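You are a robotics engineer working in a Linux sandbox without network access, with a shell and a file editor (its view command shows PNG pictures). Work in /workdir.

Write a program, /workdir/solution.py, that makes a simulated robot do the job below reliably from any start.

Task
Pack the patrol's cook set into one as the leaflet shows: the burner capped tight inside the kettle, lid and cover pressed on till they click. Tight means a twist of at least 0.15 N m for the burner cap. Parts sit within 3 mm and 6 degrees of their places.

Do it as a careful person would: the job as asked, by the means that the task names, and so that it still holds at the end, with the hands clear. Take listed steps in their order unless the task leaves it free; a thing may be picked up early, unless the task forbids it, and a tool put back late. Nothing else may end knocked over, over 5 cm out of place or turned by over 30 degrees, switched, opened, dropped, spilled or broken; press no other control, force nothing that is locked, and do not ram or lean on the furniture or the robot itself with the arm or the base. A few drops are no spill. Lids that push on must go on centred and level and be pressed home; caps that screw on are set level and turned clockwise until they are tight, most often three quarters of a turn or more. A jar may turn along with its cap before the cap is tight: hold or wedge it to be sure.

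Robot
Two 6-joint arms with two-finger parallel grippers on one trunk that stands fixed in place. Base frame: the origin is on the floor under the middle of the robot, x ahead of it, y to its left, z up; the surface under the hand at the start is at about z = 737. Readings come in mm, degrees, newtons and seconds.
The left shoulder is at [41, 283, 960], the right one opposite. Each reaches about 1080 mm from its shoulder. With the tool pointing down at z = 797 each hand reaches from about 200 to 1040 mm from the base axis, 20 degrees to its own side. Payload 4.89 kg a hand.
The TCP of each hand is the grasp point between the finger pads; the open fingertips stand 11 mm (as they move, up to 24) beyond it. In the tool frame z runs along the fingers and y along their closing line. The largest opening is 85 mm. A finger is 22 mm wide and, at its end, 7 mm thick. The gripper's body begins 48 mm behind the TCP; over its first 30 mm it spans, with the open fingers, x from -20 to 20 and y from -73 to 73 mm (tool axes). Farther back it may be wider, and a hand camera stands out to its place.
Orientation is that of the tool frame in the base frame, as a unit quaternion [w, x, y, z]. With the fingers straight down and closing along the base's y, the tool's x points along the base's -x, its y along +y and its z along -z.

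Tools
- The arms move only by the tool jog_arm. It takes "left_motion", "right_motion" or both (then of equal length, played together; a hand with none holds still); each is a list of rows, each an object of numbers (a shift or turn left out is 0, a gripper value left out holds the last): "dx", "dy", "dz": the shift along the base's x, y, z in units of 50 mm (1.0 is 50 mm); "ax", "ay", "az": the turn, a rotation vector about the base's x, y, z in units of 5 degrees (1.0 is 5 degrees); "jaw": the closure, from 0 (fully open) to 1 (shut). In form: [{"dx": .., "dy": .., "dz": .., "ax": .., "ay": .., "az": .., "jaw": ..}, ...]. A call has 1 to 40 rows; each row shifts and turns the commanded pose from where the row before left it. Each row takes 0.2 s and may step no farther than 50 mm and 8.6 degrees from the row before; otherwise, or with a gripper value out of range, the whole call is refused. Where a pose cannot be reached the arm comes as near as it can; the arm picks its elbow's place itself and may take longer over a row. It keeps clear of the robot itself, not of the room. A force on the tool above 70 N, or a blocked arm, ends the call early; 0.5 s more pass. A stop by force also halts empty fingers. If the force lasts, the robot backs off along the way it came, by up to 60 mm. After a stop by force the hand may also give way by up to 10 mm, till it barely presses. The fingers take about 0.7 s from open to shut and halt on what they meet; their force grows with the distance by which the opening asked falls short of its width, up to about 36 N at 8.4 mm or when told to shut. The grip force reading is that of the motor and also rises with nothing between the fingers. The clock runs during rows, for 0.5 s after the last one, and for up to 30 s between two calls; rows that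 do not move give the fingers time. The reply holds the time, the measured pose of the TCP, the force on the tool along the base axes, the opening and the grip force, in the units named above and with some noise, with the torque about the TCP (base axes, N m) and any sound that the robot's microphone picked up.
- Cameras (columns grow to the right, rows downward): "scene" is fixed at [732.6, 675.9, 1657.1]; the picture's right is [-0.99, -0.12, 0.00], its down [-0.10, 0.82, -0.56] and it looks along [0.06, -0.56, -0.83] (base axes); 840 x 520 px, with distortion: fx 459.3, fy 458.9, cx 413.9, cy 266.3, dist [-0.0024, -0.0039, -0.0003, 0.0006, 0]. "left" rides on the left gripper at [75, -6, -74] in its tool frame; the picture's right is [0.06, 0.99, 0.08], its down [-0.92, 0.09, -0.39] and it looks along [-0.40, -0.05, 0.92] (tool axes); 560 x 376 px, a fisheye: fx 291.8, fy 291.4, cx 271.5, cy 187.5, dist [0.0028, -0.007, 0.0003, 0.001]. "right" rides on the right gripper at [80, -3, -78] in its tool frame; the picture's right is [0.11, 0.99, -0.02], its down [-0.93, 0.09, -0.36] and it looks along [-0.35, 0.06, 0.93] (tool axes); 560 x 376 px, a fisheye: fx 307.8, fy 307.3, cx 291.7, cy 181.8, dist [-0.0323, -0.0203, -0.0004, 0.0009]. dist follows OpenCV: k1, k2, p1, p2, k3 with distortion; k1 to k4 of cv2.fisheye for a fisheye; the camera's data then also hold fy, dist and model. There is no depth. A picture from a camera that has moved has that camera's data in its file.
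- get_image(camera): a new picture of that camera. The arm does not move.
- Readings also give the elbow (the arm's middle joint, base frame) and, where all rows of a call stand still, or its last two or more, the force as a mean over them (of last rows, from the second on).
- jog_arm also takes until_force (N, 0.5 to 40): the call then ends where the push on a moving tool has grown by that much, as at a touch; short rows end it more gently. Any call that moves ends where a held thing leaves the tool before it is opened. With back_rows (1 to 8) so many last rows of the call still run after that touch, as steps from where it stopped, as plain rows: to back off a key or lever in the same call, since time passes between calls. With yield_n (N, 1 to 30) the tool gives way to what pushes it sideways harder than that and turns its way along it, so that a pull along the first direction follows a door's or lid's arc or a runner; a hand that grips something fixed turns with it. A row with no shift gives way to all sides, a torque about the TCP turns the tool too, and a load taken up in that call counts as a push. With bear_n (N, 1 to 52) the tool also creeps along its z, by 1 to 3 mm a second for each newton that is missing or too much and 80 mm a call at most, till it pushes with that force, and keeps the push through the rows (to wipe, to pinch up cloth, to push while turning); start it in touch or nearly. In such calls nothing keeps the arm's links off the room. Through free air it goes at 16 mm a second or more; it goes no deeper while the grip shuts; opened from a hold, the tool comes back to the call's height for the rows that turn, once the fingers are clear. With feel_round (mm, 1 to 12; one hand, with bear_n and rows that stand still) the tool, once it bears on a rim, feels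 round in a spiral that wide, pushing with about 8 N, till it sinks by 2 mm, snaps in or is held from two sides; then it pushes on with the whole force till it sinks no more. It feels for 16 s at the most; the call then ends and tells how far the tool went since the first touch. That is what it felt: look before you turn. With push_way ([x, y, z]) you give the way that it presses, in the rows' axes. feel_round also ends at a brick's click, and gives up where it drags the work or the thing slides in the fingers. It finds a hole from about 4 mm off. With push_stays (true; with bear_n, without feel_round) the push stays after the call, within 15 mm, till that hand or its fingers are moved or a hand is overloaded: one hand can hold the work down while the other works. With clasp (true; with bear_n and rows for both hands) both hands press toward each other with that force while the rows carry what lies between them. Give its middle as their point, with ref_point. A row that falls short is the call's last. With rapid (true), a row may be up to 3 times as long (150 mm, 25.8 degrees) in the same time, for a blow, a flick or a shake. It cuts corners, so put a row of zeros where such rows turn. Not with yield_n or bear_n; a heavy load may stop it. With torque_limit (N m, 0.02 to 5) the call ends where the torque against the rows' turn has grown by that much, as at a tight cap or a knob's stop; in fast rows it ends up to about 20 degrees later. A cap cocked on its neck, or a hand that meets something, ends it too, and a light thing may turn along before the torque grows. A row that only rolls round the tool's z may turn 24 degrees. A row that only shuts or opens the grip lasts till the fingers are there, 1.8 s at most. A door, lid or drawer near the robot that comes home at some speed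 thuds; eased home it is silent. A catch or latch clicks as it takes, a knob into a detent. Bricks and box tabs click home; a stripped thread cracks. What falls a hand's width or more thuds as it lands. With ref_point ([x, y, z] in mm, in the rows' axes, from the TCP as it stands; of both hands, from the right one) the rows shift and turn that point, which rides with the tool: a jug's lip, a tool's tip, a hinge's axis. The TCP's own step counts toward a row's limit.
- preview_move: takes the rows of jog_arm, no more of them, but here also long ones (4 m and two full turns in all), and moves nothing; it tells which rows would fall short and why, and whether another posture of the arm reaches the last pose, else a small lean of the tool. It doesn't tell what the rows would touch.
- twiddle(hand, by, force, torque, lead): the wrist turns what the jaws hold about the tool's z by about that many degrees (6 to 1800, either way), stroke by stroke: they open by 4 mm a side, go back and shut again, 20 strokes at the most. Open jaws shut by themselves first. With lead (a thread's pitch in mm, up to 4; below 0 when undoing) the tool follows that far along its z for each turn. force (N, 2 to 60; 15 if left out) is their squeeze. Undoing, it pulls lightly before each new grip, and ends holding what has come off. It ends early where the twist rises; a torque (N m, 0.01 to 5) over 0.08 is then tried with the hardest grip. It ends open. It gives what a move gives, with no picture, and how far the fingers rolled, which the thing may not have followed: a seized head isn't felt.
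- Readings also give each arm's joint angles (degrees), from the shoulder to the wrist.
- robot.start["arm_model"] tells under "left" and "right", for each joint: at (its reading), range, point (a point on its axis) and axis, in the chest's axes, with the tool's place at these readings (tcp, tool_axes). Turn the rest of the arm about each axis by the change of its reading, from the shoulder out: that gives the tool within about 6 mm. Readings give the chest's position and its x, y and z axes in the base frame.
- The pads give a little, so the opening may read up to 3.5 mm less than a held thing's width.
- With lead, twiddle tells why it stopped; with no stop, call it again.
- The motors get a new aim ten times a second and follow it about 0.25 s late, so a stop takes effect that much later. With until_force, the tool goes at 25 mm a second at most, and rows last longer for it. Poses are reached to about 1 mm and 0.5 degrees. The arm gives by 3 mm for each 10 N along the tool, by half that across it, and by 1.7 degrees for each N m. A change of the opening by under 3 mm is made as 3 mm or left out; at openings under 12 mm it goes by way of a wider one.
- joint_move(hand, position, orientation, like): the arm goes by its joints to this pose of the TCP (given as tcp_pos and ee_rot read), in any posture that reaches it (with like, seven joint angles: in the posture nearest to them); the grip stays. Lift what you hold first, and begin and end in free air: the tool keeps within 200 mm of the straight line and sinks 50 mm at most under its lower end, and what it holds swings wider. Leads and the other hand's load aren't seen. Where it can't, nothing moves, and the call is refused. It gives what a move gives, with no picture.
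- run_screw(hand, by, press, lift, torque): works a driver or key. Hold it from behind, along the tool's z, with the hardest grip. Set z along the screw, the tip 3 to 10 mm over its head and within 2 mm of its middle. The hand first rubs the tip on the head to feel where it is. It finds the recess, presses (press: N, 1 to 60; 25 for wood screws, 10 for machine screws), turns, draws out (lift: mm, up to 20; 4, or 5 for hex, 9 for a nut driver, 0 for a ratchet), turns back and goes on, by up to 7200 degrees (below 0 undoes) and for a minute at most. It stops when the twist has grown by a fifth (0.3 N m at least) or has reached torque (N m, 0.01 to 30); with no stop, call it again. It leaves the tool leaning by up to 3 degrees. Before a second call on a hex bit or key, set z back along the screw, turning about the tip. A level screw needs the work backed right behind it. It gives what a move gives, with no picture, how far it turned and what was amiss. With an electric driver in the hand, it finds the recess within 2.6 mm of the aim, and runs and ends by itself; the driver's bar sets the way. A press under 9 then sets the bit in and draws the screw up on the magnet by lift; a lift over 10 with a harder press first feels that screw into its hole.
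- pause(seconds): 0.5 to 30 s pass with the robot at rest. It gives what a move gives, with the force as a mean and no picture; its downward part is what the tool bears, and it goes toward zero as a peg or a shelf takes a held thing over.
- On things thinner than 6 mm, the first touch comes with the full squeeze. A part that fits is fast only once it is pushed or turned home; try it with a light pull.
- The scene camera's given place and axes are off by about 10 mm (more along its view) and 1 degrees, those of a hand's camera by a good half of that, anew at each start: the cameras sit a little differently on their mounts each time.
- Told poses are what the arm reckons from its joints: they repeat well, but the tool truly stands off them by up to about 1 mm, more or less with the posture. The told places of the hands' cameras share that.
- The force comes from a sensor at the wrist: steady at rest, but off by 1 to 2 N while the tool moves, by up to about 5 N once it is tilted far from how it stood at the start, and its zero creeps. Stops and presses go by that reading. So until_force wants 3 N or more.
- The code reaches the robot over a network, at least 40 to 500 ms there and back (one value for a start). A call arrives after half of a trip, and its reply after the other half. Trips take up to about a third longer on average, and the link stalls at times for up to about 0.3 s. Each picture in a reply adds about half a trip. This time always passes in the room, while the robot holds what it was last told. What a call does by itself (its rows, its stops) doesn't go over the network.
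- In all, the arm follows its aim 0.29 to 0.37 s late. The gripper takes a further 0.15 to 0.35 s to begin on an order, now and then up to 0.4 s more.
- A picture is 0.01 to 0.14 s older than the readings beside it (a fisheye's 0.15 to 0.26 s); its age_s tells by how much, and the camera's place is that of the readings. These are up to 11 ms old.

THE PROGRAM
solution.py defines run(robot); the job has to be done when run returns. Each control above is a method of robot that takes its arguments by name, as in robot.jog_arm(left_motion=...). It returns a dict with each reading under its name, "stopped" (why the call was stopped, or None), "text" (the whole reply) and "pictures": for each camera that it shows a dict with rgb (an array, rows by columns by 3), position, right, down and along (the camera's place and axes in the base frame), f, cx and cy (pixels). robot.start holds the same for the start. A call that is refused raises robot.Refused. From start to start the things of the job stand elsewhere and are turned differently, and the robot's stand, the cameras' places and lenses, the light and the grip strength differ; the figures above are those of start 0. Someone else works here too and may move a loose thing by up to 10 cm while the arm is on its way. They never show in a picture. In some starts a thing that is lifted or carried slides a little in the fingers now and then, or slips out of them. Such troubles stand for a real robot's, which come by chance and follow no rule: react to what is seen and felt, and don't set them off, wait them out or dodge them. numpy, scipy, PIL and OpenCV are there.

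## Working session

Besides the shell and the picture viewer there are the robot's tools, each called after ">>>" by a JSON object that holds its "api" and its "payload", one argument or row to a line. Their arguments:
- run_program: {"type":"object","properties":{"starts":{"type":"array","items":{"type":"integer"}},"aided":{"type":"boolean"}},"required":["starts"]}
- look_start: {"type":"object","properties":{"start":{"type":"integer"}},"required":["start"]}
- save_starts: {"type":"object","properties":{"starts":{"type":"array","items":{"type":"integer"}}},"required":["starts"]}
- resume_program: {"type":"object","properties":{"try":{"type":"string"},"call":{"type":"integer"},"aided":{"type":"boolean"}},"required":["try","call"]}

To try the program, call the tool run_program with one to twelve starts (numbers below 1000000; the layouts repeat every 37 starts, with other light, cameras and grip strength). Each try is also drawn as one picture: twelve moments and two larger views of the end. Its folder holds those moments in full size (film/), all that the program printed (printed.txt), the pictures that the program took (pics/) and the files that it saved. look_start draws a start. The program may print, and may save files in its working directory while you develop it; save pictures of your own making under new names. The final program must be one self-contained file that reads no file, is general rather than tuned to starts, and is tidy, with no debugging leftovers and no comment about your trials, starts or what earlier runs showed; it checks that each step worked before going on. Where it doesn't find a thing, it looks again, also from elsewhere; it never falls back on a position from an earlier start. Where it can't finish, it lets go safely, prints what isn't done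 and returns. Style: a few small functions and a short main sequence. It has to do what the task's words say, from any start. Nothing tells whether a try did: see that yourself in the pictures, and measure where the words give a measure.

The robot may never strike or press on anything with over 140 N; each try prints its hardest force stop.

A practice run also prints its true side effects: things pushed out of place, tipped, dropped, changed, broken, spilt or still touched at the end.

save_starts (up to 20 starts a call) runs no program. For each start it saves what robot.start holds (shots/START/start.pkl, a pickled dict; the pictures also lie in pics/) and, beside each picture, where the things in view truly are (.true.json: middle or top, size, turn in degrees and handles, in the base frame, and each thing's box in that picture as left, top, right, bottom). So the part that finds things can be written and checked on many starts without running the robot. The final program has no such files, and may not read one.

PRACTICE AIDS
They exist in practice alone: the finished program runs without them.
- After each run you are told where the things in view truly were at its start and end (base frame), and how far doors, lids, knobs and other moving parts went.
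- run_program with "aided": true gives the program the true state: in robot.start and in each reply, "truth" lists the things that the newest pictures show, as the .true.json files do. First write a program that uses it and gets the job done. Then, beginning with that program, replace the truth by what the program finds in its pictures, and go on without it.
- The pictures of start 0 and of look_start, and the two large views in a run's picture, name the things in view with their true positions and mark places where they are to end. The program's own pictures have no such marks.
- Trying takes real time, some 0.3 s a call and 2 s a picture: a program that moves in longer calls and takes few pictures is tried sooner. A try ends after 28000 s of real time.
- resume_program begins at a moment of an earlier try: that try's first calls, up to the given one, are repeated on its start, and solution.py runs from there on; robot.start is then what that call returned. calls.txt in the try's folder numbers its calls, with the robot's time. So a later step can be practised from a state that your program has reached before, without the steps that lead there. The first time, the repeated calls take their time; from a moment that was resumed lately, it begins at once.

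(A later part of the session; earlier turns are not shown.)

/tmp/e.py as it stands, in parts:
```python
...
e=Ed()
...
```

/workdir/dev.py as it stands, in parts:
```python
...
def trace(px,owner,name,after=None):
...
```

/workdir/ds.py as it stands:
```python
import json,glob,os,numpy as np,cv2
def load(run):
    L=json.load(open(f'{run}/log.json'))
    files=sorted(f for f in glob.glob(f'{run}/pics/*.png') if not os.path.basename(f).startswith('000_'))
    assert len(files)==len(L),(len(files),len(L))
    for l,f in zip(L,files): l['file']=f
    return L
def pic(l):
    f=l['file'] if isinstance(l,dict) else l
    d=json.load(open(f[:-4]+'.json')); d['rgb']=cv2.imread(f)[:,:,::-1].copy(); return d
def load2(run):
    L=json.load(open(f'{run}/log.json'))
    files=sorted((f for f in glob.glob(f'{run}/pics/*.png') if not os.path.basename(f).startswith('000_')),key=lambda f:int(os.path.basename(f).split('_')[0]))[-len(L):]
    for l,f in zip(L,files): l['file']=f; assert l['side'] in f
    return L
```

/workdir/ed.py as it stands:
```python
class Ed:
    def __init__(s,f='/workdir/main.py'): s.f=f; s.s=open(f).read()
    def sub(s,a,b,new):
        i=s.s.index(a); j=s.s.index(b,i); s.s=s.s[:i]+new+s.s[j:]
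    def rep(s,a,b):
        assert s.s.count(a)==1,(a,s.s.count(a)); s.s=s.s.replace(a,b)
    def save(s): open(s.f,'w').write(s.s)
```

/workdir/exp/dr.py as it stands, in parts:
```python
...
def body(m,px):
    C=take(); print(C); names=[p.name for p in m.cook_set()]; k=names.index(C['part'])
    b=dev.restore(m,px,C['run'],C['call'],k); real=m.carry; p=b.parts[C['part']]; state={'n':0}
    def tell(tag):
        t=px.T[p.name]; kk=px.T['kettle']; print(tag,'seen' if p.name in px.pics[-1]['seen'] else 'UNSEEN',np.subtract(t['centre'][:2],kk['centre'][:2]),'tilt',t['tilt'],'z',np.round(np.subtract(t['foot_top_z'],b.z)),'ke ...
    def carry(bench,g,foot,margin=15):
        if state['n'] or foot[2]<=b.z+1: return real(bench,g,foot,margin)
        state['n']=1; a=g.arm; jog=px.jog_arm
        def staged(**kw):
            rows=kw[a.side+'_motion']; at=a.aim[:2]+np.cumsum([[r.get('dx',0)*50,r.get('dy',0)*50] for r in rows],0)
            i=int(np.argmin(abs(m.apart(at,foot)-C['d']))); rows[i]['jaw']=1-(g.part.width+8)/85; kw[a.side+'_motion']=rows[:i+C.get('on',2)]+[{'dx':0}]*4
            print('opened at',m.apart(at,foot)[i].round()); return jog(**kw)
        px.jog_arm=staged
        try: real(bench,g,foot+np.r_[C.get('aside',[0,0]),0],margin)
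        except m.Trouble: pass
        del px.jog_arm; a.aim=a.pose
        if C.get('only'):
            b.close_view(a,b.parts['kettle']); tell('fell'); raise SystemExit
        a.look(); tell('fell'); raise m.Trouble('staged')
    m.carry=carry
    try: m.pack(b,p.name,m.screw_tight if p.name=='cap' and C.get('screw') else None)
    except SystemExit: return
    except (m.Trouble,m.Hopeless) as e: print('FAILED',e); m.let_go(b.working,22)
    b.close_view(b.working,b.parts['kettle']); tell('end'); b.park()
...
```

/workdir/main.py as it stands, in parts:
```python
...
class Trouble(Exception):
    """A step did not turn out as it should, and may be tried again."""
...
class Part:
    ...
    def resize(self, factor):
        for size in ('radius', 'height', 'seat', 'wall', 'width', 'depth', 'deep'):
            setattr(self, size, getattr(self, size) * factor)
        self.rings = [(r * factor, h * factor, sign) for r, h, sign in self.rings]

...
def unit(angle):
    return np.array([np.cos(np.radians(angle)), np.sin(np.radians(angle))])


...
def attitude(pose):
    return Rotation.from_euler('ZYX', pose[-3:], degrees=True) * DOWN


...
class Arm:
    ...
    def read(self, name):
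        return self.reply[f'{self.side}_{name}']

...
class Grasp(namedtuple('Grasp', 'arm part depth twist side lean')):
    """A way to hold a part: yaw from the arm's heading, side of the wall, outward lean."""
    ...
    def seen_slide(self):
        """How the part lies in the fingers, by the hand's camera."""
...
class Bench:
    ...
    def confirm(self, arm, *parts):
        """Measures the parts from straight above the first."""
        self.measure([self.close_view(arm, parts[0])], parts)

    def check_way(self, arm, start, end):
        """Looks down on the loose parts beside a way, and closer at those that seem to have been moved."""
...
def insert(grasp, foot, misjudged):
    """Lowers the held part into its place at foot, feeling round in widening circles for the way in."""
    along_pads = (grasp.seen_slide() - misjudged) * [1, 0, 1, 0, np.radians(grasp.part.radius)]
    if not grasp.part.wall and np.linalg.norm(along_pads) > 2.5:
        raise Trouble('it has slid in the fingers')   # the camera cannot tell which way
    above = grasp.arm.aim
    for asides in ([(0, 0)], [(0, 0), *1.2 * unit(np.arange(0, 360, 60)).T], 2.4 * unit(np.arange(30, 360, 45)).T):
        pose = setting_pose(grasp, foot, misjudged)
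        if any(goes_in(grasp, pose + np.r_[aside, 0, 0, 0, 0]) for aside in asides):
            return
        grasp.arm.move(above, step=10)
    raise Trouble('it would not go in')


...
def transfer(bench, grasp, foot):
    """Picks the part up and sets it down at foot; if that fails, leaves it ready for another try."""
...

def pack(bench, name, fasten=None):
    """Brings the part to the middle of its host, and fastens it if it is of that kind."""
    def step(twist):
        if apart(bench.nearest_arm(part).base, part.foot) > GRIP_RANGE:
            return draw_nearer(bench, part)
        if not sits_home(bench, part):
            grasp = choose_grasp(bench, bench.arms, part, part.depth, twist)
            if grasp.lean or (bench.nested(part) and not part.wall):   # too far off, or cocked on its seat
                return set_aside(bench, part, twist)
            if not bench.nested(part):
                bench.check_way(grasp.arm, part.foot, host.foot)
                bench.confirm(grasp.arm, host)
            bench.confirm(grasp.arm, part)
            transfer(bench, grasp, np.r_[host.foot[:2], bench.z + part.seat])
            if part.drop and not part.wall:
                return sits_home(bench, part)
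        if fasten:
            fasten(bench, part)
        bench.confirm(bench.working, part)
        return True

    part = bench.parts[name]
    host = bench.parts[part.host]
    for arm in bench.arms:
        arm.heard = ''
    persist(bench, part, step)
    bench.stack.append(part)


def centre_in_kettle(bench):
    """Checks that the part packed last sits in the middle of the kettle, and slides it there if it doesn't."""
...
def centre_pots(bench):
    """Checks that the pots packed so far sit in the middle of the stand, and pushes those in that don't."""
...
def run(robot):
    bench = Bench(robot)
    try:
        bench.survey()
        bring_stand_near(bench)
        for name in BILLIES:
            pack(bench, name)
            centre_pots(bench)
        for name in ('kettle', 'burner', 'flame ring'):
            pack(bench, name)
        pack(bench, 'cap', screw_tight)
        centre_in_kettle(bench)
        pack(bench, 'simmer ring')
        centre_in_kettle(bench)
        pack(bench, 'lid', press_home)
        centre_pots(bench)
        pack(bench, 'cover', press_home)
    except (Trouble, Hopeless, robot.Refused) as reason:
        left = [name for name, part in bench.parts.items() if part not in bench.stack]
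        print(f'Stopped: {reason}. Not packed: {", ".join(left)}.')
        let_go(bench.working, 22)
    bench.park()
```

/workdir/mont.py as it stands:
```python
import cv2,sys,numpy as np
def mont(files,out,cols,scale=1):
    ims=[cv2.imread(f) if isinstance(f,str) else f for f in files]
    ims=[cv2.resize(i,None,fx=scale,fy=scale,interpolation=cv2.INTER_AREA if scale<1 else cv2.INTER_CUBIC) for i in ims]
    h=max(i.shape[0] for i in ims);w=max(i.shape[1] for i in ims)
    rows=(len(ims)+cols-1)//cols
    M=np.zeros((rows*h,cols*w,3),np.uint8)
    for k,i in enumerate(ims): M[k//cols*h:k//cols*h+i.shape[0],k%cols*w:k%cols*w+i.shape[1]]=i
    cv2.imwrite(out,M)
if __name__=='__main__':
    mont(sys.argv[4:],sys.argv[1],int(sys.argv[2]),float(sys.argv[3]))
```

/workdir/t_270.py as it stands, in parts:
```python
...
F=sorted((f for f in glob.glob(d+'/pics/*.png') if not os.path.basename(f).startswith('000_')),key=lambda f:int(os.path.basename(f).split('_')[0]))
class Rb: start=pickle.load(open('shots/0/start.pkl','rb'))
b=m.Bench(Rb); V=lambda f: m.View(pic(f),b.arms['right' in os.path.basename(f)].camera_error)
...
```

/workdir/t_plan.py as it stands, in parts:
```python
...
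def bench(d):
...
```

```bash
cd /workdir && sed -i "s#shots/0/start.pkl#shots/270/start.pkl#" t_270.py && python - <<'E'
s=open('t_270.py').read().split("print([os")[0]
s+='''
from scipy.spatial.transform import Rotation as R
arm=b.arms[0]; c0=Rb.start['pictures']['left']; A0=np.array([c0[a] for a in('right','down','along')]); T0=m.attitude(arm.aim).as_matrix()
mount=A0@T0
p=P['cover']; p.foot=np.r_[856,267,b.z]
for k in (635,637,638,647,687,741,763,765,766):
    v=V(f'{d}/pics/{k}_left.png'); T=R.from_matrix(np.linalg.inv(v.axes)@mount); tcp=v.position-T.apply(arm.camera_place)
    arm.reply={'left_tcp_pos':tcp,'left_ee_rot':np.roll(T.as_quat(),1)}; arm.look=lambda: v
    g=m.Grasp(arm,p,p.depth,0,-1,0); print(k,arm.pose,g.seen_slide())
a=cv2.imread(f'{d}/pics/635_left.png'); ims=[]
for k in (637,647,687):
    c=cv2.imread(f'{d}/pics/{k}_left.png'); e=lambda i: cv2.Canny(cv2.GaussianBlur(cv2.resize(i,None,fx=2,fy=2,interpolation=cv2.INTER_CUBIC),(0,0),2),15,35)
    ims.append(np.dstack([e(a)*0,e(a),e(c)])[80:,180:920])
cv2.imwrite('v/e.png',np.hstack(ims))
'''
open('t_270b.py','w').write(s)
E
python t_270b.py; grep -n get_image runs/110_start270/calls.txt | tail -24 | tr '\n' ' '
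```

```text
635 [856.97 267.37 820.33  -1.5   -0.06  -0.3 ] [-0.16 -0.04  3.71 -0.87  0.14]
637 [758.25  12.25 923.51 -20.78   0.08   0.01] [-0.26 -0.6   0.81 -0.73  0.88]
638 [758.25  12.25 923.61 -20.78   0.08   0.02] [-0.25 -0.59  0.81 -0.78  1.  ]
647 [757.57  12.91 923.89 -20.75  -0.24  -0.  ] [-0.23 -0.57  0.73 -0.88  1.13]
687 [758.78  12.34 923.43 -20.53  -0.07   0.03] [-0.16 -0.69  0.73 -0.54  2.22]
741 [856.21 266.77 855.13  -1.    -0.07  -0.03] [-0.11 -0.56  1.28 -2.17  4.64]
763 [860.7  265.96 819.95  39.     0.19  -0.18] [-0.66 -0.02  3.33 -0.54 -0.23]
765 [762.34  11.97 923.39  19.49   0.1   -0.24] [-0.44 -0.11  2.7  -0.92 -0.02]
766 [762.34  11.97 923.39  19.49   0.09  -0.24] [-0.43 -0.04  2.72 -0.82 -0.02]
552:552 1115.2 s get_image 563:563 1139.4 s get_image 565:565 1143.3 s get_image 567:567 1147.2 s get_image 569:569 1151.2 s get_image 571:571 1156.3 s get_image 573:573 1159.2 s get_image 575:575 1162.3 s get_image 578:578 1167.3 s get_image 581:581 1172.9 s get_image 583:583 1178.4 s get_image 584:584 1178.8 s get_image 593:593 1195.1 s get_image 632:632 1256.7 s get_image 685:685 1341.5 s get_image 691:691 1355.1 s get_image 693:693 1358.1 s get_image 695:695 1361.2 s get_image 698:698 1365.2 s get_image 706:706 1377.8 s get_image 708:708 1383.3 s get_image 709:709 1383.6 s get_image 716:716 1399.9 s get_image 731:731 1426.0 s get_image 
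```

View /workdir/v/e.png

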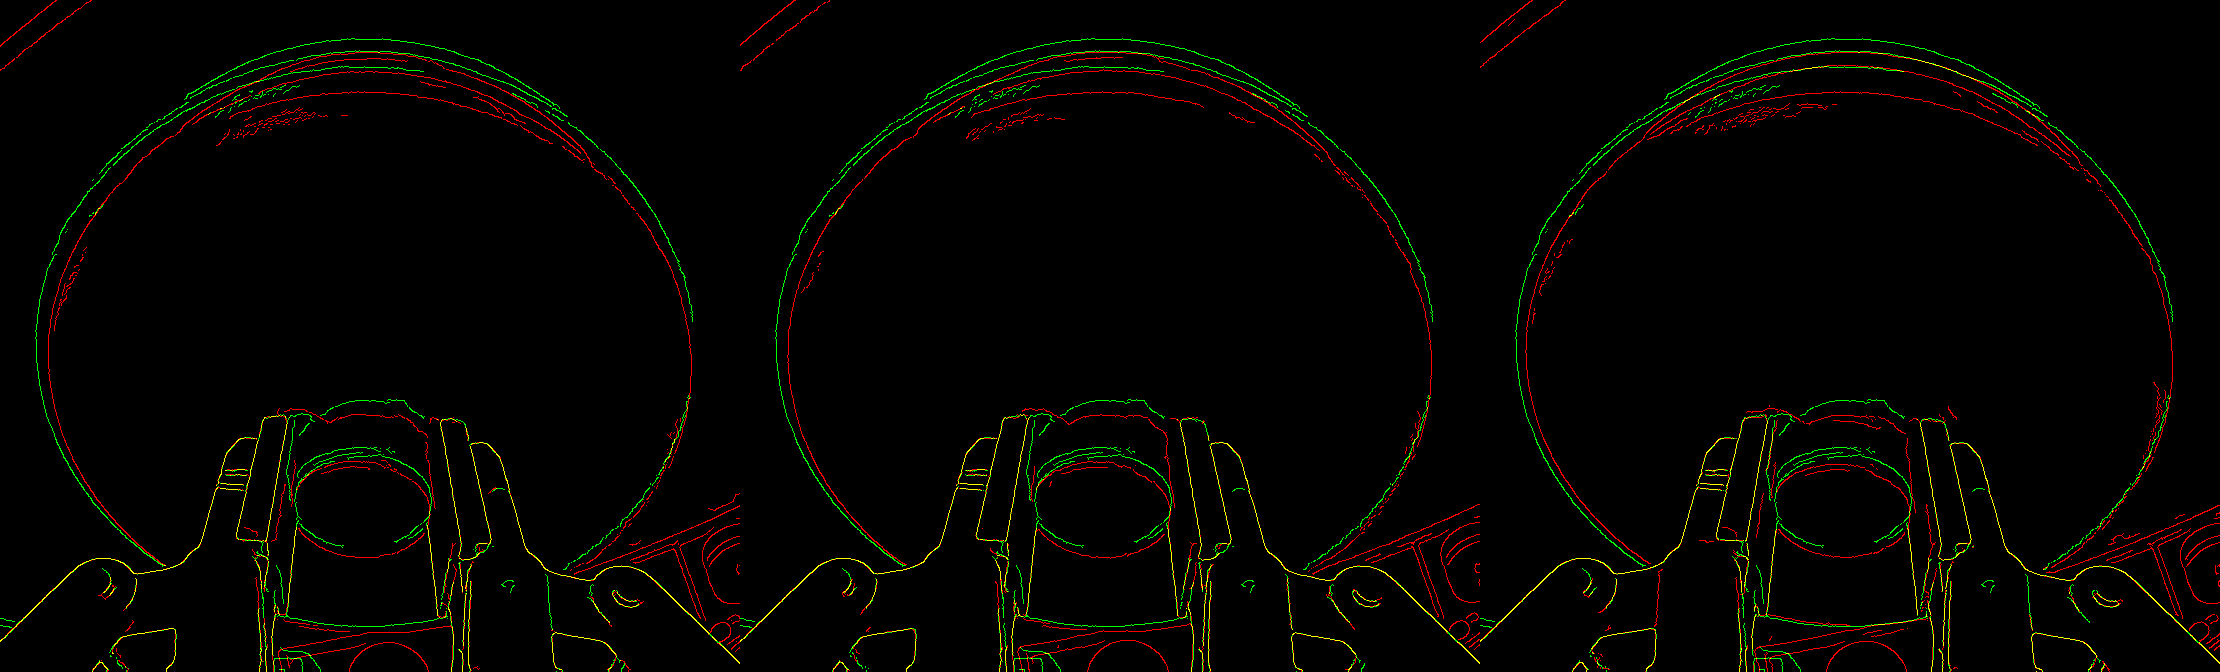

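```bash
cd /workdir && cat > t_thr.py <<'E'
import glob,re,json,numpy as np,collections
R={'burner':24,'flame ring':16.4,'cap':24,'simmer ring':28,'lid':47.6,'cover':86.4}
D=collections.defaultdict(list)
for f in sorted(glob.glob('runs/0[4-9]*/trace.txt')):
    L=open(f).read().split('\n'); part=None; S=[]
    for i,l in enumerate(L):
        if '> transfer(' in l: part=re.search(r'<([a-z ]+) \[',l).group(1); S=[]; ins=False; tries=0
        if '> insert' in l: ins=True
        if '> goes_in' in l: tries+=1
        if '< seen_slide' in l and part: S.append(json.loads(re.search(r'\[[^\]]*\]',l).group(0)))
        if re.search(r'<!? transfer',l) and part in R and len(S)>1 and ins and len(S[0])==5:
            d=np.subtract(S[1],S[0]); D[part].append((np.linalg.norm(d*[1,0,1,0,np.radians(R[part])]),tries,f[5:-10],d.round(1).tolist())); part=None
for p,v in D.items():
    a=np.array([x[0] for x in v]); print(p,len(a),np.percentile(a,[50,75,90]).round(2),'tries>1:',[(round(x[0],1),x[1]) for x in v if x[1]>1])
    for x in sorted(v)[::-1][:9]: print('    ',round(x[0],2),*x[1:])
E
python t_thr.py | sed 's/np.float64//g'
```

```text
lid 20 [0.29 0.74 2.25] tries>1: [((1.9), 8)]
     3.54 0 059_start207 [-0.5, 0.5, 0.2, -0.1, -4.2]
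     3.38 0 059_start201 [-0.4, -0.2, -0.9, -0.1, -3.9]
     2.13 1 059_start201 [0.6, 0.0, 2.0, 0.4, -0.6]
     1.87 8 068_start221 [0.1, 0.1, 1.7, 1.5, -1.0]
     0.88 1 059_start204 [0.2, 0.1, 0.8, 0.0, -0.1]
     0.7 1 068_start223 [0.2, 0.1, -0.7, -2.7, 0.1]
     0.38 1 059_start207 [0.4, -0.1, 0.1, -2.5, -0.0]
     0.38 1 068_start225 [-0.1, 0.3, -0.3, -0.4, 0.2]
     0.37 1 068_start227 [-0.2, -0.3, -0.3, -0.0, 0.2]
cover 25 [0.55 3.51 5.71] tries>1: [((1.1), 2)]
     7.14 0 059_start207 [-0.2, 0.3, 1.0, 0.4, -4.7]
     6.83 1 058_start201 [0.4, 0.2, 0.6, -0.0, -4.5]
     5.87 0 059_start201 [-0.1, 0.1, 0.3, -0.2, -3.9]
     5.48 0 059_start204 [0.1, -0.0, -0.1, -0.1, -3.6]
     4.42 0 059_start204 [0.4, -0.1, 3.6, 0.1, -1.7]
     3.63 0 059_start201 [0.2, -0.2, 3.3, 0.4, -1.0]
     3.51 0 059_start207 [-0.1, -0.2, 3.3, -0.4, -0.7]
     1.77 1 059_start207 [-1.2, 0.0, -1.1, -0.4, -0.5]
     1.16 1 059_start204 [-0.4, -0.1, -1.0, 0.1, -0.2]
burner 29 [0.92 2.54 6.51] tries>1: []
     7.91 0 059_start207 [0.1, 0.0, 7.9, -0.3, -0.3]
     7.86 0 059_start201 [-0.2, -0.0, -7.8, 0.2, 1.2]
     6.93 0 059_start201 [0.3, 0.0, 6.9, -0.9, 1.8]
     6.41 0 059_start207 [-0.2, 0.5, -6.2, -0.2, 3.4]
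     6.35 0 059_start204 [0.1, 0.3, 6.3, -0.2, 0.8]
     5.68 0 059_start204 [-0.6, 0.0, -5.6, -0.1, 2.1]
     3.57 0 059_start201 [-0.5, -0.0, -3.4, 0.4, 2.3]
     2.54 0 062_start120 [0.3, -0.1, -2.5, 0.1, 1.0]
     2.22 1 059_start207 [-0.5, 0.1, -2.0, -1.0, 1.7]
flame ring 25 [0.28 0.52 4.02] tries>1: []
     6.95 0 059_start204 [-0.4, -0.2, -6.9, 0.0, 1.9]
     6.78 0 059_start207 [-0.5, 0.1, -6.7, 0.2, 1.9]
     4.83 0 059_start201 [-0.4, 0.1, -4.8, -0.1, 1.8]
     2.81 0 059_start201 [0.5, -0.1, 2.7, 0.0, -1.4]
     2.64 0 059_start207 [0.5, -0.3, 2.6, 0.1, -1.2]
     2.53 0 059_start204 [0.4, 0.3, 2.5, -0.2, -0.9]
     0.52 1 062_start211 [-0.0, 0.3, -0.5, -0.1, 0.0]
     0.46 1 062_start217 [-0.1, 0.0, -0.4, 0.0, 0.2]
     0.42 1 088_start220 [0.1, -0.2, 0.4, -0.0, 0.2]
cap 24 [0.69 1.52 3.44] tries>1: [((1.2), 3), ((1.6), 16), ((0.1), 2)]
     5.8 0 059_start201 [-0.1, -0.1, 5.7, 0.4, 2.9]
     5.16 0 059_start204 [-0.1, -0.0, 5.0, 0.1, 3.0]
     3.75 0 059_start201 [-0.3, -0.1, -3.7, -0.2, 1.4]
     2.7 0 059_start204 [-0.5, -0.1, -2.3, -0.2, 3.2]
     2.62 0 059_start207 [-0.3, -0.0, -2.6, 0.4, 0.1]
     1.65 16 059_start207 [-0.1, 0.2, 1.4, 0.8, 1.8]
     1.48 1 059_start204 [0.1, -0.1, 1.4, 0.2, 1.1]
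     1.3 1 068_start228 [0.1, 0.1, -1.0, 0.0, 1.9]
     1.24 3 059_start201 [0.0, 0.1, 1.0, 0.3, 1.6]
simmer ring 23 [0.44 1.94 6.55] tries>1: []
     7.85 0 059_start204 [-0.5, 0.3, -7.5, -0.1, 4.6]
     7.51 0 059_start201 [-0.2, 0.5, -7.2, -0.9, 4.0]
     7.26 0 059_start207 [-0.5, 0.4, -6.9, 0.2, 4.4]
     3.71 0 059_start201 [0.4, -0.1, 3.6, -0.1, -1.7]
     3.13 0 059_start207 [0.7, -0.4, 2.9, -0.3, -2.2]
     3.0 0 059_start204 [0.7, -0.2, 2.8, -0.2, -2.0]
     0.87 1 062_start211 [-0.2, 0.0, -0.8, -0.6, 0.4]
     0.67 1 062_start113 [-0.0, 0.3, 0.6, -0.2, 0.4]
     0.67 1 062_start120 [-0.2, 0.3, -0.6, 0.3, 0.7]
```

```bash
cd /workdir && python - <<'E'
from ed import Ed
e=Ed('cand.py')
e.rep('''    if not grasp.part.wall and np.linalg.norm(along_pads) > 2.5:
        raise Trouble('it has slid in the fingers')   # the camera cannot tell which way
    above = grasp.arm.aim
    for asides in ([(0, 0)], [(0, 0), *1.2 * unit(np.arange(0, 360, 60)).T], 2.4 * unit(np.arange(30, 360, 45)).T):
        pose''','''    circles = [(0, 0)], [(0, 0), *1.2 * unit(np.arange(0, 360, 60)).T], 2.4 * unit(np.arange(30, 360, 45)).T
    above = grasp.arm.aim
    for asides, allowed_slide in zip(circles, (2.5, 1.5, 1)):
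        if not grasp.part.wall and np.linalg.norm(along_pads) > allowed_slide:
            raise Trouble('it has slid in the fingers')   # the camera cannot tell which way
        pose''')
e.rep('''def pack(bench, name, fasten=None):
    """Brings the part to the middle of its host, and fastens it if it is of that kind."""''','''def pack(bench, name, prepare=None, fasten=None):
    """Brings the part to the middle of its host and fastens it; before each try, what it will hide is prepared."""''')
e.rep('''                bench.check_way(grasp.arm, part.foot, host.foot)
                bench.confirm(grasp.arm, host)''','''                bench.check_way(grasp.arm, part.foot, host.foot)
                if prepare:
                    prepare(bench)
                bench.confirm(grasp.arm, host)''')
e.rep('''        pack(bench, 'cap', screw_tight)
        centre_in_kettle(bench)
        pack(bench, 'simmer ring')
        centre_in_kettle(bench)
        pack(bench, 'lid', press_home)
        centre_pots(bench)
        pack(bench, 'cover', press_home)
''','''        pack(bench, 'cap', fasten=screw_tight)
        pack(bench, 'simmer ring', prepare=centre_in_kettle)
        pack(bench, 'lid', prepare=centre_in_kettle, fasten=press_home)
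        pack(bench, 'cover', prepare=centre_pots, fasten=press_home)
''')
e.save()
E
sed -i "s/m.pack(b,p.name,m.screw_tight if/m.pack(b,p.name,fasten=m.screw_tight if/" exp/dr.py
diff main.py cand.py; awk 'length>120{print FILENAME": "FNR": "length}' cand.py; python -c "import cand"; cp cand.py exp/main_v12.py; cp cand.py solution.py
```

```text
763,764c763
<     if not grasp.part.wall and np.linalg.norm(along_pads) > 2.5:
<         raise Trouble('it has slid in the fingers')   # the camera cannot tell which way
---
>     circles = [(0, 0)], [(0, 0), *1.2 * unit(np.arange(0, 360, 60)).T], 2.4 * unit(np.arange(30, 360, 45)).T
766c765,767
<     for asides in ([(0, 0)], [(0, 0), *1.2 * unit(np.arange(0, 360, 60)).T], 2.4 * unit(np.arange(30, 360, 45)).T):
---
>     for asides, allowed_slide in zip(circles, (2.5, 1.5, 1)):
>         if not grasp.part.wall and np.linalg.norm(along_pads) > allowed_slide:
>             raise Trouble('it has slid in the fingers')   # the camera cannot tell which way
1098,1099c1099,1100
< def pack(bench, name, fasten=None):
<     """Brings the part to the middle of its host, and fastens it if it is of that kind."""
---
> def pack(bench, name, prepare=None, fasten=None):
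>     """Brings the part to the middle of its host and fastens it; before each try, what it will hide is prepared."""
1108a1110,1111
>                 if prepare:
>                     prepare(bench)
1178,1184c1181,1184
<         pack(bench, 'cap', screw_tight)
<         centre_in_kettle(bench)
<         pack(bench, 'simmer ring')
<         centre_in_kettle(bench)
<         pack(bench, 'lid', press_home)
<         centre_pots(bench)
<         pack(bench, 'cover', press_home)
---
>         pack(bench, 'cap', fasten=screw_tight)
>         pack(bench, 'simmer ring', prepare=centre_in_kettle)
>         pack(bench, 'lid', prepare=centre_in_kettle, fasten=press_home)
>         pack(bench, 'cover', prepare=centre_pots, fasten=press_home)
```

>>> {"api": "run_program", "payload": {
  "starts": [270,277,278,279,280,281,282,283,284,285,286,287]
}}

```text
start 270: the program ran to its end; ended at 1169 s after 569 calls; force stops 0; side effects: none; picture: runs/112_start270/film.png
truly, at the start (base frame, mm): cooker stand middle [898.0, 37.0, 766.0], turned -82.0 degrees; large billy middle [912.0, -158.0, 768.0], turned -68.0 degrees; medium billy middle [899.0, -399.0, 770.0], turned -116.0 degrees; small billy middle [745.0, -198.0, 772.0], turned 95.0 degrees; camp kettle middle [656.0, 193.0, 772.0], turned 44.0 degrees; spirit burner middle [645.0, 465.0, 755.0], turned 4.0 degrees; flame ring middle [749.0, 23.0, 751.0], turned -133.0 degrees; simmer ring middle [640.0, -77.0, 749.0], turned -63.0 degrees; burner cap middle [673.0, 408.0, 752.0], turned -161.0 degrees; camp kettle lid middle [880.0, 468.0, 754.0], turned 75.0 degrees; cooker cover middle [856.0, 267.0, 779.0], turned -87.0 degrees
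truly, at the end (base frame, mm): cooker stand middle [758.0, 11.0, 766.0], turned -86.0 degrees; large billy middle [758.0, 10.0, 772.0], turned -56.0 degrees; cooker cover middle [758.0, 11.0, 820.0], turned -106.0 degrees

start 277: the program ran to its end; ended at 1200 s after 637 calls; force stops 0; side effects: none; picture: runs/112_start277/film.png
truly, at the start (base frame, mm): cooker stand middle [883.0, -63.0, 761.0], turned -180.0 degrees; large billy middle [850.0, -357.0, 763.0], turned -90.0 degrees; medium billy middle [610.0, -476.0, 765.0], turned -89.0 degrees; small billy middle [686.0, -252.0, 767.0], turned -122.0 degrees; camp kettle middle [724.0, 141.0, 767.0], turned 154.0 degrees; spirit burner middle [721.0, 318.0, 750.0], turned -22.0 degrees; flame ring middle [727.0, -57.0, 746.0], turned -17.0 degrees; simmer ring middle [701.0, -123.0, 744.0], turned -27.0 degrees; burner cap middle [844.0, 368.0, 747.0], turned 4.0 degrees; camp kettle lid middle [998.0, 368.0, 748.0], turned 71.0 degrees; cooker cover middle [967.0, 155.0, 774.0], turned -86.0 degrees
truly, at the end (base frame, mm): cooker stand middle [797.0, -12.0, 761.0], turned -176.0 degrees; large billy middle [797.0, -12.0, 767.0], turned -65.0 degrees; cooker cover middle [797.0, -12.0, 815.0], turned -99.0 degrees

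start 278: the program ran to its end; ended at 1024 s after 527 calls; force stops 0; side effects: none; picture: runs/112_start278/film.png
truly, at the start (base frame, mm): cooker stand middle [734.0, 3.0, 763.0], turned -79.0 degrees; large billy middle [814.0, -194.0, 765.0], turned -104.0 degrees; medium billy middle [764.0, -451.0, 767.0], turned 137.0 degrees; small billy middle [616.0, -281.0, 769.0], turned 75.0 degrees; camp kettle middle [599.0, 221.0, 769.0], turned 98.0 degrees; spirit burner middle [566.0, 15.0, 751.0], turned 94.0 degrees; flame ring middle [515.0, 377.0, 747.0], turned 92.0 degrees; simmer ring middle [586.0, 435.0, 745.0], turned -78.0 degrees; burner cap middle [576.0, 336.0, 748.0], turned -84.0 degrees; camp kettle lid middle [712.0, 411.0, 750.0], turned 19.0 degrees; cooker cover middle [792.0, 209.0, 776.0], turned -89.0 degrees
truly, at the end (base frame, mm): cooker stand middle [734.0, 3.0, 763.0], turned -79.0 degrees; large billy middle [734.0, 3.0, 768.0], turned -89.0 degrees; cooker cover middle [734.0, 3.0, 819.0], turned -106.0 degrees

start 279: the program ran to its end; ended at 1034 s after 534 calls; force stops 0; side effects: none; picture: runs/112_start279/film.png
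truly, at the start (base frame, mm): cooker stand middle [939.0, 26.0, 767.0], turned 117.0 degrees; large billy middle [879.0, -417.0, 769.0], turned 104.0 degrees; medium billy middle [675.0, 182.0, 771.0], turned 145.0 degrees; small billy middle [914.0, -169.0, 773.0], turned 103.0 degrees; camp kettle middle [749.0, -241.0, 773.0], turned 64.0 degrees; spirit burner middle [824.0, 97.0, 756.0], turned -25.0 degrees; flame ring middle [658.0, 355.0, 752.0], turned 174.0 degrees; simmer ring middle [684.0, -68.0, 751.0], turned -86.0 degrees; burner cap middle [620.0, 453.0, 754.0], turned 160.0 degrees; camp kettle lid middle [907.0, 474.0, 755.0], turned -172.0 degrees; cooker cover middle [899.0, 239.0, 780.0], turned -106.0 degrees
truly, at the end (base frame, mm): cooker stand middle [802.0, -19.0, 767.0], turned 111.0 degrees; large billy middle [802.0, -20.0, 773.0], turned 133.0 degrees; cooker cover middle [802.0, -19.0, 820.0], turned -124.0 degrees

start 280: the program ran to its end; ended at 550 s after 254 calls; force stops 0; side effects: none; picture: runs/112_start280/film.png
truly, at the start (base frame, mm): cooker stand middle [794.0, -138.0, 771.0], turned -102.0 degrees; large billy middle [823.0, -363.0, 773.0], turned -91.0 degrees; medium billy middle [667.0, 60.0, 775.0], turned -6.0 degrees; small billy middle [578.0, -499.0, 777.0], turned -98.0 degrees; camp kettle middle [639.0, -334.0, 777.0], turned -18.0 degrees; spirit burner middle [713.0, 185.0, 760.0], turned -114.0 degrees; flame ring middle [581.0, -40.0, 756.0], turned -123.0 degrees; simmer ring middle [611.0, -130.0, 754.0], turned -41.0 degrees; burner cap middle [802.0, 377.0, 757.0], turned -96.0 degrees; camp kettle lid middle [934.0, 290.0, 758.0], turned -178.0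 degrees; cooker cover middle [840.0, 95.0, 784.0], turned -90.0 degrees
truly, at the end (base frame, mm): cooker stand middle [756.0, -96.0, 771.0], turned -99.0 degrees; large billy middle [756.0, -96.0, 777.0], turned -71.0 degrees; medium billy middle [755.0, -96.0, 782.0], turned -14.0 degrees; small billy middle [607.0, -403.0, 807.0], turned -70.0 degrees; camp kettle middle [643.0, -322.0, 777.0], turned -17.0 degrees; spirit burner middle [713.0, 185.0, 760.0], turned -114.0 degrees; flame ring middle [581.0, -40.0, 756.0], turned -123.0 degrees; simmer ring middle [611.0, -130.0, 754.0], turned -41.0 degrees; burner cap middle [802.0, 377.0, 757.0], turned -96.0 degrees; camp kettle lid middle [934.0, 290.0, 758.0], turned -178.0 degrees; cooker cover middle [840.0, 95.0, 784.0], turned -90.0 degrees
large billy: the small billy was not where it had been; trying again
small billy: stopped in row 20 (right hand): the held thing left the tool; the commanded pose is now the measured one; trying again
Stopped: not found upright on the table: small billy. Not packed: small billy, kettle, burner, flame ring, cap, simmer ring, lid, cover.

start 281: the program ran to its end; ended at 1088 s after 535 calls; force stops 0; side effects: none; picture: runs/112_start281/film.png
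truly, at the start (base frame, mm): cooker stand middle [823.0, 118.0, 769.0], turned 12.0 degrees; large billy middle [926.0, -139.0, 771.0], turned -69.0 degrees; medium billy middle [777.0, -297.0, 773.0], turned 124.0 degrees; small billy middle [717.0, -121.0, 775.0], turned 77.0 degrees; camp kettle middle [783.0, 349.0, 775.0], turned 165.0 degrees; spirit burner middle [550.0, 345.0, 757.0], turned 23.0 degrees; flame ring middle [499.0, 442.0, 754.0], turned 35.0 degrees; simmer ring middle [624.0, 376.0, 752.0], turned -68.0 degrees; burner cap middle [658.0, 63.0, 755.0], turned 166.0 degrees; camp kettle lid middle [686.0, 535.0, 756.0], turned -23.0 degrees; cooker cover middle [619.0, 218.0, 782.0], turned 104.0 degrees
truly, at the end (base frame, mm): cooker stand middle [788.0, 48.0, 769.0], turned 6.0 degrees; large billy middle [788.0, 48.0, 775.0], turned -54.0 degrees; cooker cover middle [788.0, 48.0, 825.0], turned 93.0 degrees

start 282: the program ran to its end; ended at 1277 s after 645 calls; force stops 0; side effects: none; picture: runs/112_start282/film.png
truly, at the start (base frame, mm): cooker stand middle [785.0, -247.0, 770.0], turned -95.0 degrees; large billy middle [666.0, -31.0, 772.0], turned 168.0 degrees; medium billy middle [578.0, -551.0, 774.0], turned -104.0 degrees; small billy middle [626.0, -392.0, 776.0], turned -108.0 degrees; camp kettle middle [806.0, -466.0, 776.0], turned 55.0 degrees; spirit burner middle [637.0, -249.0, 758.0], turned 20.0 degrees; flame ring middle [734.0, 77.0, 754.0], turned 77.0 degrees; simmer ring middle [575.0, -201.0, 752.0], turned -172.0 degrees; burner cap middle [708.0, 167.0, 756.0], turned 138.0 degrees; camp kettle lid middle [924.0, 124.0, 757.0], turned 3.0 degrees; cooker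 cover middle [852.0, -18.0, 784.0], turned -87.0 degrees
truly, at the end (base frame, mm): cooker stand middle [657.0, -84.0, 770.0], turned -79.0 degrees; large billy middle [658.0, -83.0, 776.0], turned 166.0 degrees; cooker cover middle [657.0, -84.0, 827.0], turned -92.0 degrees

start 283: the program ran to its end; ended at 1555 s after 782 calls; force stops 0; side effects: none; picture: runs/112_start283/film.png
truly, at the start (base frame, mm): cooker stand middle [831.0, -174.0, 770.0], turned 78.0 degrees; large billy middle [703.0, -355.0, 772.0], turned -91.0 degrees; medium billy middle [863.0, -400.0, 774.0], turned 68.0 degrees; small billy middle [679.0, -9.0, 776.0], turned -105.0 degrees; camp kettle middle [643.0, -618.0, 776.0], turned 178.0 degrees; spirit burner middle [760.0, 291.0, 758.0], turned -86.0 degrees; flame ring middle [727.0, 172.0, 754.0], turned -51.0 degrees; simmer ring middle [638.0, -154.0, 752.0], turned 29.0 degrees; burner cap middle [741.0, 386.0, 755.0], turned 134.0 degrees; camp kettle lid middle [923.0, 283.0, 757.0], turned -33.0 degrees; cooker cover middle [852.0, 61.0, 783.0], turned -91.0 degrees
truly, at the end (base frame, mm): cooker stand middle [669.0, -177.0, 770.0], turned 49.0 degrees; large billy middle [669.0, -176.0, 775.0], turned -75.0 degrees; cooker cover middle [669.0, -177.0, 825.0], turned -108.0 degrees
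burner: stopped in row 22 (left hand): the held thing left the tool; the commanded pose is now the measured one; trying again
cover: stopped in row 7 (left hand): the held thing left the tool; the commanded pose is now the measured one; trying again
cover: the cover was not where it had been; trying again

start 284: the program ran to its end; ended at 1219 s after 613 calls; force stops 0; side effects: none; picture: runs/112_start284/film.png
truly, at the start (base frame, mm): cooker stand middle [847.0, -17.0, 754.0], turned -97.0 degrees; large billy middle [889.0, -250.0, 755.0], turned -90.0 degrees; medium billy middle [708.0, -244.0, 757.0], turned -131.0 degrees; small billy middle [720.0, 156.0, 759.0], turned 19.0 degrees; camp kettle middle [747.0, -507.0, 759.0], turned 99.0 degrees; spirit burner middle [874.0, 441.0, 742.0], turned -117.0 degrees; flame ring middle [790.0, 251.0, 739.0], turned 35.0 degrees; simmer ring middle [701.0, 265.0, 737.0], turned -58.0 degrees; burner cap middle [669.0, -57.0, 740.0], turned 81.0 degrees; camp kettle lid middle [978.0, 364.0, 741.0], turned -98.0 degrees; cooker cover middle [934.0, 194.0, 766.0], turned -76.0 degrees
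truly, at the end (base frame, mm): cooker stand middle [795.0, -5.0, 754.0], turned -95.0 degrees; large billy middle [795.0, -5.0, 759.0], turned -72.0 degrees; cooker cover middle [795.0, -5.0, 807.0], turned -90.0 degrees
simmer ring: stopped in row 12 (left hand): the held thing left the tool; the commanded pose is now the measured one; trying again
lid: stopped in row 11 (left hand): the held thing left the tool; the commanded pose is now the measured one; trying again
lid: the lid was not where it had been; trying again

start 285: the program ran to its end; ended at 1608 s after 716 calls; force stops 0; side effects: none; picture: runs/112_start285/film.png
truly, at the start (base frame, mm): cooker stand middle [901.0, -235.0, 762.0], turned -81.0 degrees; large billy middle [740.0, -51.0, 764.0], turned -101.0 degrees; medium billy middle [868.0, -473.0, 766.0], turned -87.0 degrees; small billy middle [1001.0, -42.0, 767.0], turned 67.0 degrees; camp kettle middle [717.0, -435.0, 767.0], turned 31.0 degrees; spirit burner middle [764.0, -322.0, 750.0], turned 170.0 degrees; flame ring middle [761.0, 176.0, 746.0], turned 1.0 degrees; simmer ring middle [856.0, 116.0, 744.0], turned 109.0 degrees; burner cap middle [745.0, -244.0, 747.0], turned 174.0 degrees; camp kettle lid middle [949.0, 222.0, 749.0], turned 140.0 degrees; cooker cover middle [678.0, -682.0, 775.0], turned -95.0 degrees
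truly, at the end (base frame, mm): cooker stand middle [756.0, -16.0, 762.0], turned -63.0 degrees; large billy middle [754.0, -16.0, 767.0], turned -105.0 degrees; medium billy middle [755.0, -15.0, 773.0], turned -54.0 degrees; small billy middle [756.0, -15.0, 779.0], turned 72.0 degrees; camp kettle middle [756.0, -16.0, 783.0], turned 62.0 degrees; camp kettle lid middle [756.0, -16.0, 818.0], turned 122.0 degrees; cooker cover middle [756.0, -16.0, 817.0], turned -39.0 degrees
medium billy: the cover was not where it had been; trying again

start 286: the program ran to its end; ended at 1395 s after 726 calls; force stops 0; side effects: none; picture: runs/112_start286/film.png
truly, at the start (base frame, mm): cooker stand middle [807.0, -33.0, 767.0], turned -76.0 degrees; large billy middle [850.0, 177.0, 769.0], turned 173.0 degrees; medium billy middle [885.0, -282.0, 771.0], turned -168.0 degrees; small billy middle [669.0, -433.0, 773.0], turned 173.0 degrees; camp kettle middle [677.0, -221.0, 773.0], turned -2.0 degrees; spirit burner middle [661.0, 447.0, 756.0], turned -143.0 degrees; flame ring middle [679.0, -62.0, 752.0], turned -132.0 degrees; simmer ring middle [607.0, -76.0, 750.0], turned -110.0 degrees; burner cap middle [675.0, 343.0, 753.0], turned 79.0 degrees; camp kettle lid middle [958.0, 348.0, 754.0], turned 180.0 degrees; cooker cover middle [670.0, 188.0, 780.0], turned -94.0 degrees
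truly, at the end (base frame, mm): cooker stand middle [796.0, -1.0, 767.0], turned -75.0 degrees; large billy middle [796.0, -1.0, 773.0], turned 159.0 degrees; cooker cover middle [796.0, -1.0, 822.0], turned -105.0 degrees

start 287: the program ran to its end; ended at 1274 s after 634 calls; force stops 0; side effects: none; picture: runs/112_start287/film.png
truly, at the start (base frame, mm): cooker stand middle [784.0, 28.0, 761.0], turned -84.0 degrees; large billy middle [974.0, -241.0, 763.0], turned 96.0 degrees; medium billy middle [690.0, 223.0, 765.0], turned 104.0 degrees; small billy middle [762.0, -190.0, 767.0], turned -14.0 degrees; camp kettle middle [873.0, 278.0, 767.0], turned -159.0 degrees; spirit burner middle [706.0, 381.0, 750.0], turned 5.0 degrees; flame ring middle [645.0, -27.0, 746.0], turned -105.0 degrees; simmer ring middle [743.0, 476.0, 744.0], turned 116.0 degrees; burner cap middle [638.0, 96.0, 747.0], turned 146.0 degrees; camp kettle lid middle [918.0, 484.0, 748.0], turned 128.0 degrees; cooker cover middle [766.0, -421.0, 775.0], turned -107.0 degrees
truly, at the end (base frame, mm): cooker stand middle [784.0, 28.0, 761.0], turned -84.0 degrees; large billy middle [784.0, 28.0, 767.0], turned 114.0 degrees; medium billy middle [784.0, 28.0, 773.0], turned 89.0 degrees; small billy middle [784.0, 28.0, 779.0], turned -3.0 degrees; camp kettle middle [785.0, 29.0, 782.0], turned 173.0 degrees; camp kettle lid middle [785.0, 29.0, 818.0], turned 96.0 degrees; cooker cover middle [784.0, 28.0, 817.0], turned -73.0 degrees
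large billy: stopped in row 11 (right hand): the held thing left the tool; the commanded pose is now the measured one; trying again
large billy: the large billy was not where it had been; trying again
kettle: the kettle was not where it had been; trying again
```

View /workdir/runs/112_start280/film.png

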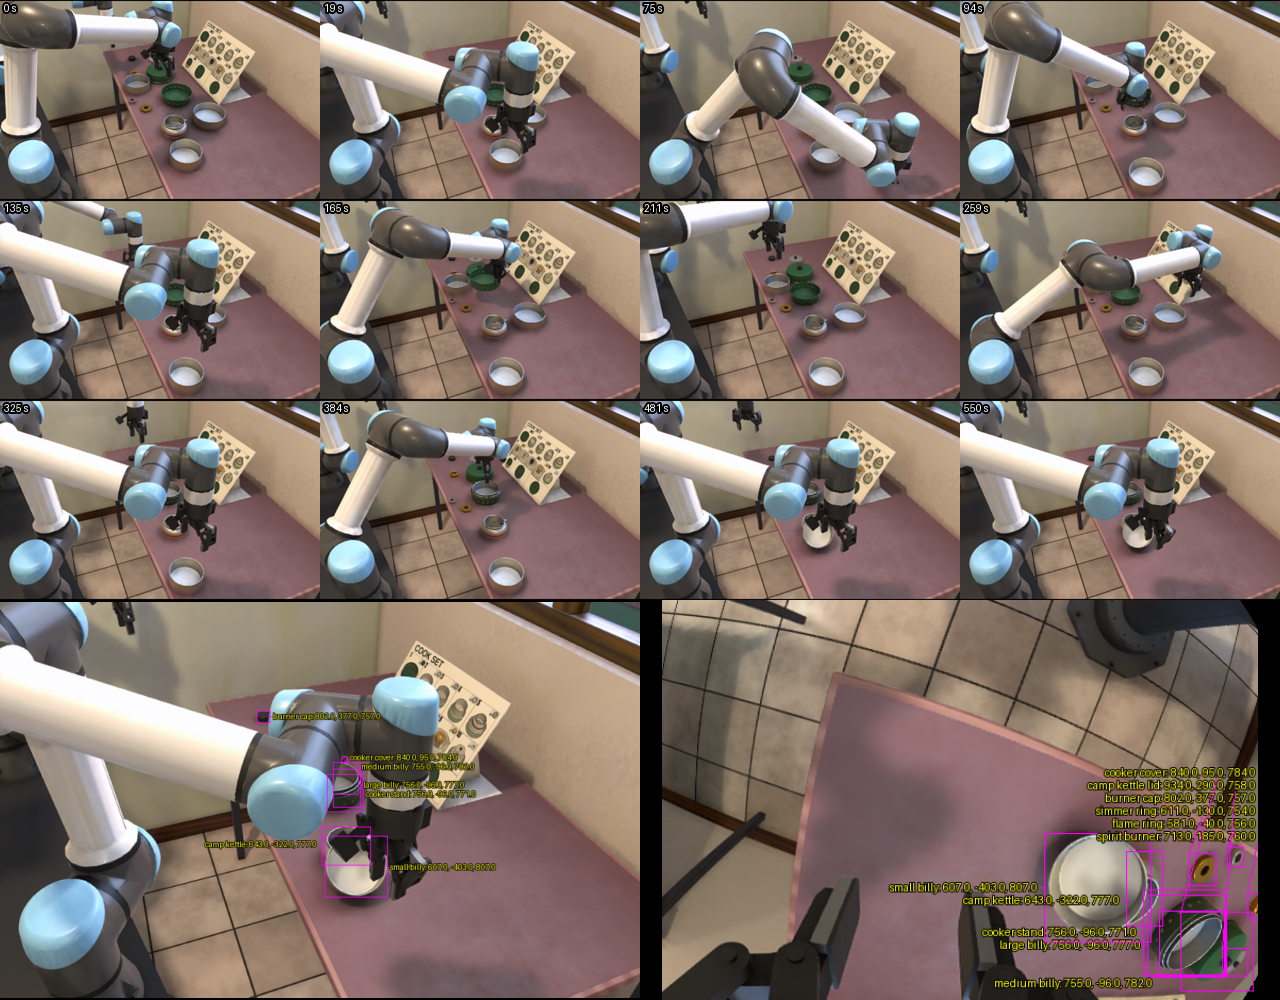

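```bash
cd /workdir && tail -80 runs/112_start280/calls.txt | awk '{printf "%s:%s%s ", $1,$2,($4=="get_image"?"*":"")}'; echo; python - <<'E'
import glob,os,cv2
from mont import mont
F=sorted(glob.glob('runs/112_start280/pics/*.png'),key=lambda f:int(os.path.basename(f).split('_')[0]))
F=F[-31:-24]+F[-15:-12]+F[-2:]
ims=[]
for f in F:
    im=cv2.imread(f); im=cv2.resize(im,None,fx=.85,fy=.85,interpolation=cv2.INTER_AREA); cv2.putText(im,os.path.basename(f),(3,15),0,.55,(0,0,255),2); ims.append(im)
mont(ims,'v/m280.png',4)
E
```

```text
175:380.8* 176:384.4 177:384.5* 178:389.9 179:390.0* 180:393.2 181:393.3* 182:397.5 183:397.6* 184:399.4 185:400.8 186:400.9* 187:403.3 188:405.4 189:405.5* 190:410.4 191:412.0 192:413.9 193:416.3 194:418.3 195:418.3* 196:421.4 197:421.4* 198:422.9 199:425.2 200:429.0 201:429.0* 202:431.0 203:431.1* 204:433.3 205:433.4* 206:436.2 207:436.2* 208:438.6 209:438.7* 210:440.9 211:440.9* 212:443.1 213:446.9 214:447.0* 215:449.0 216:449.0* 217:451.2 218:451.3* 219:454.1 220:454.1* 221:456.6 222:456.6* 223:458.8 224:458.9* 225:477.5 226:481.3 227:481.3* 228:483.3 229:483.4* 230:485.6 231:485.6* 232:488.4 233:488.5* 234:490.9 235:491.0* 236:493.2 237:493.2* 238:495.6 239:499.4 240:499.4* 241:501.4 242:501.5* 243:503.7 244:503.8* 245:506.6 246:506.6* 247:509.0 248:509.1* 249:511.3 250:511.3* 251:542.9 252:545.3 253:547.4 254:549.8 
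```

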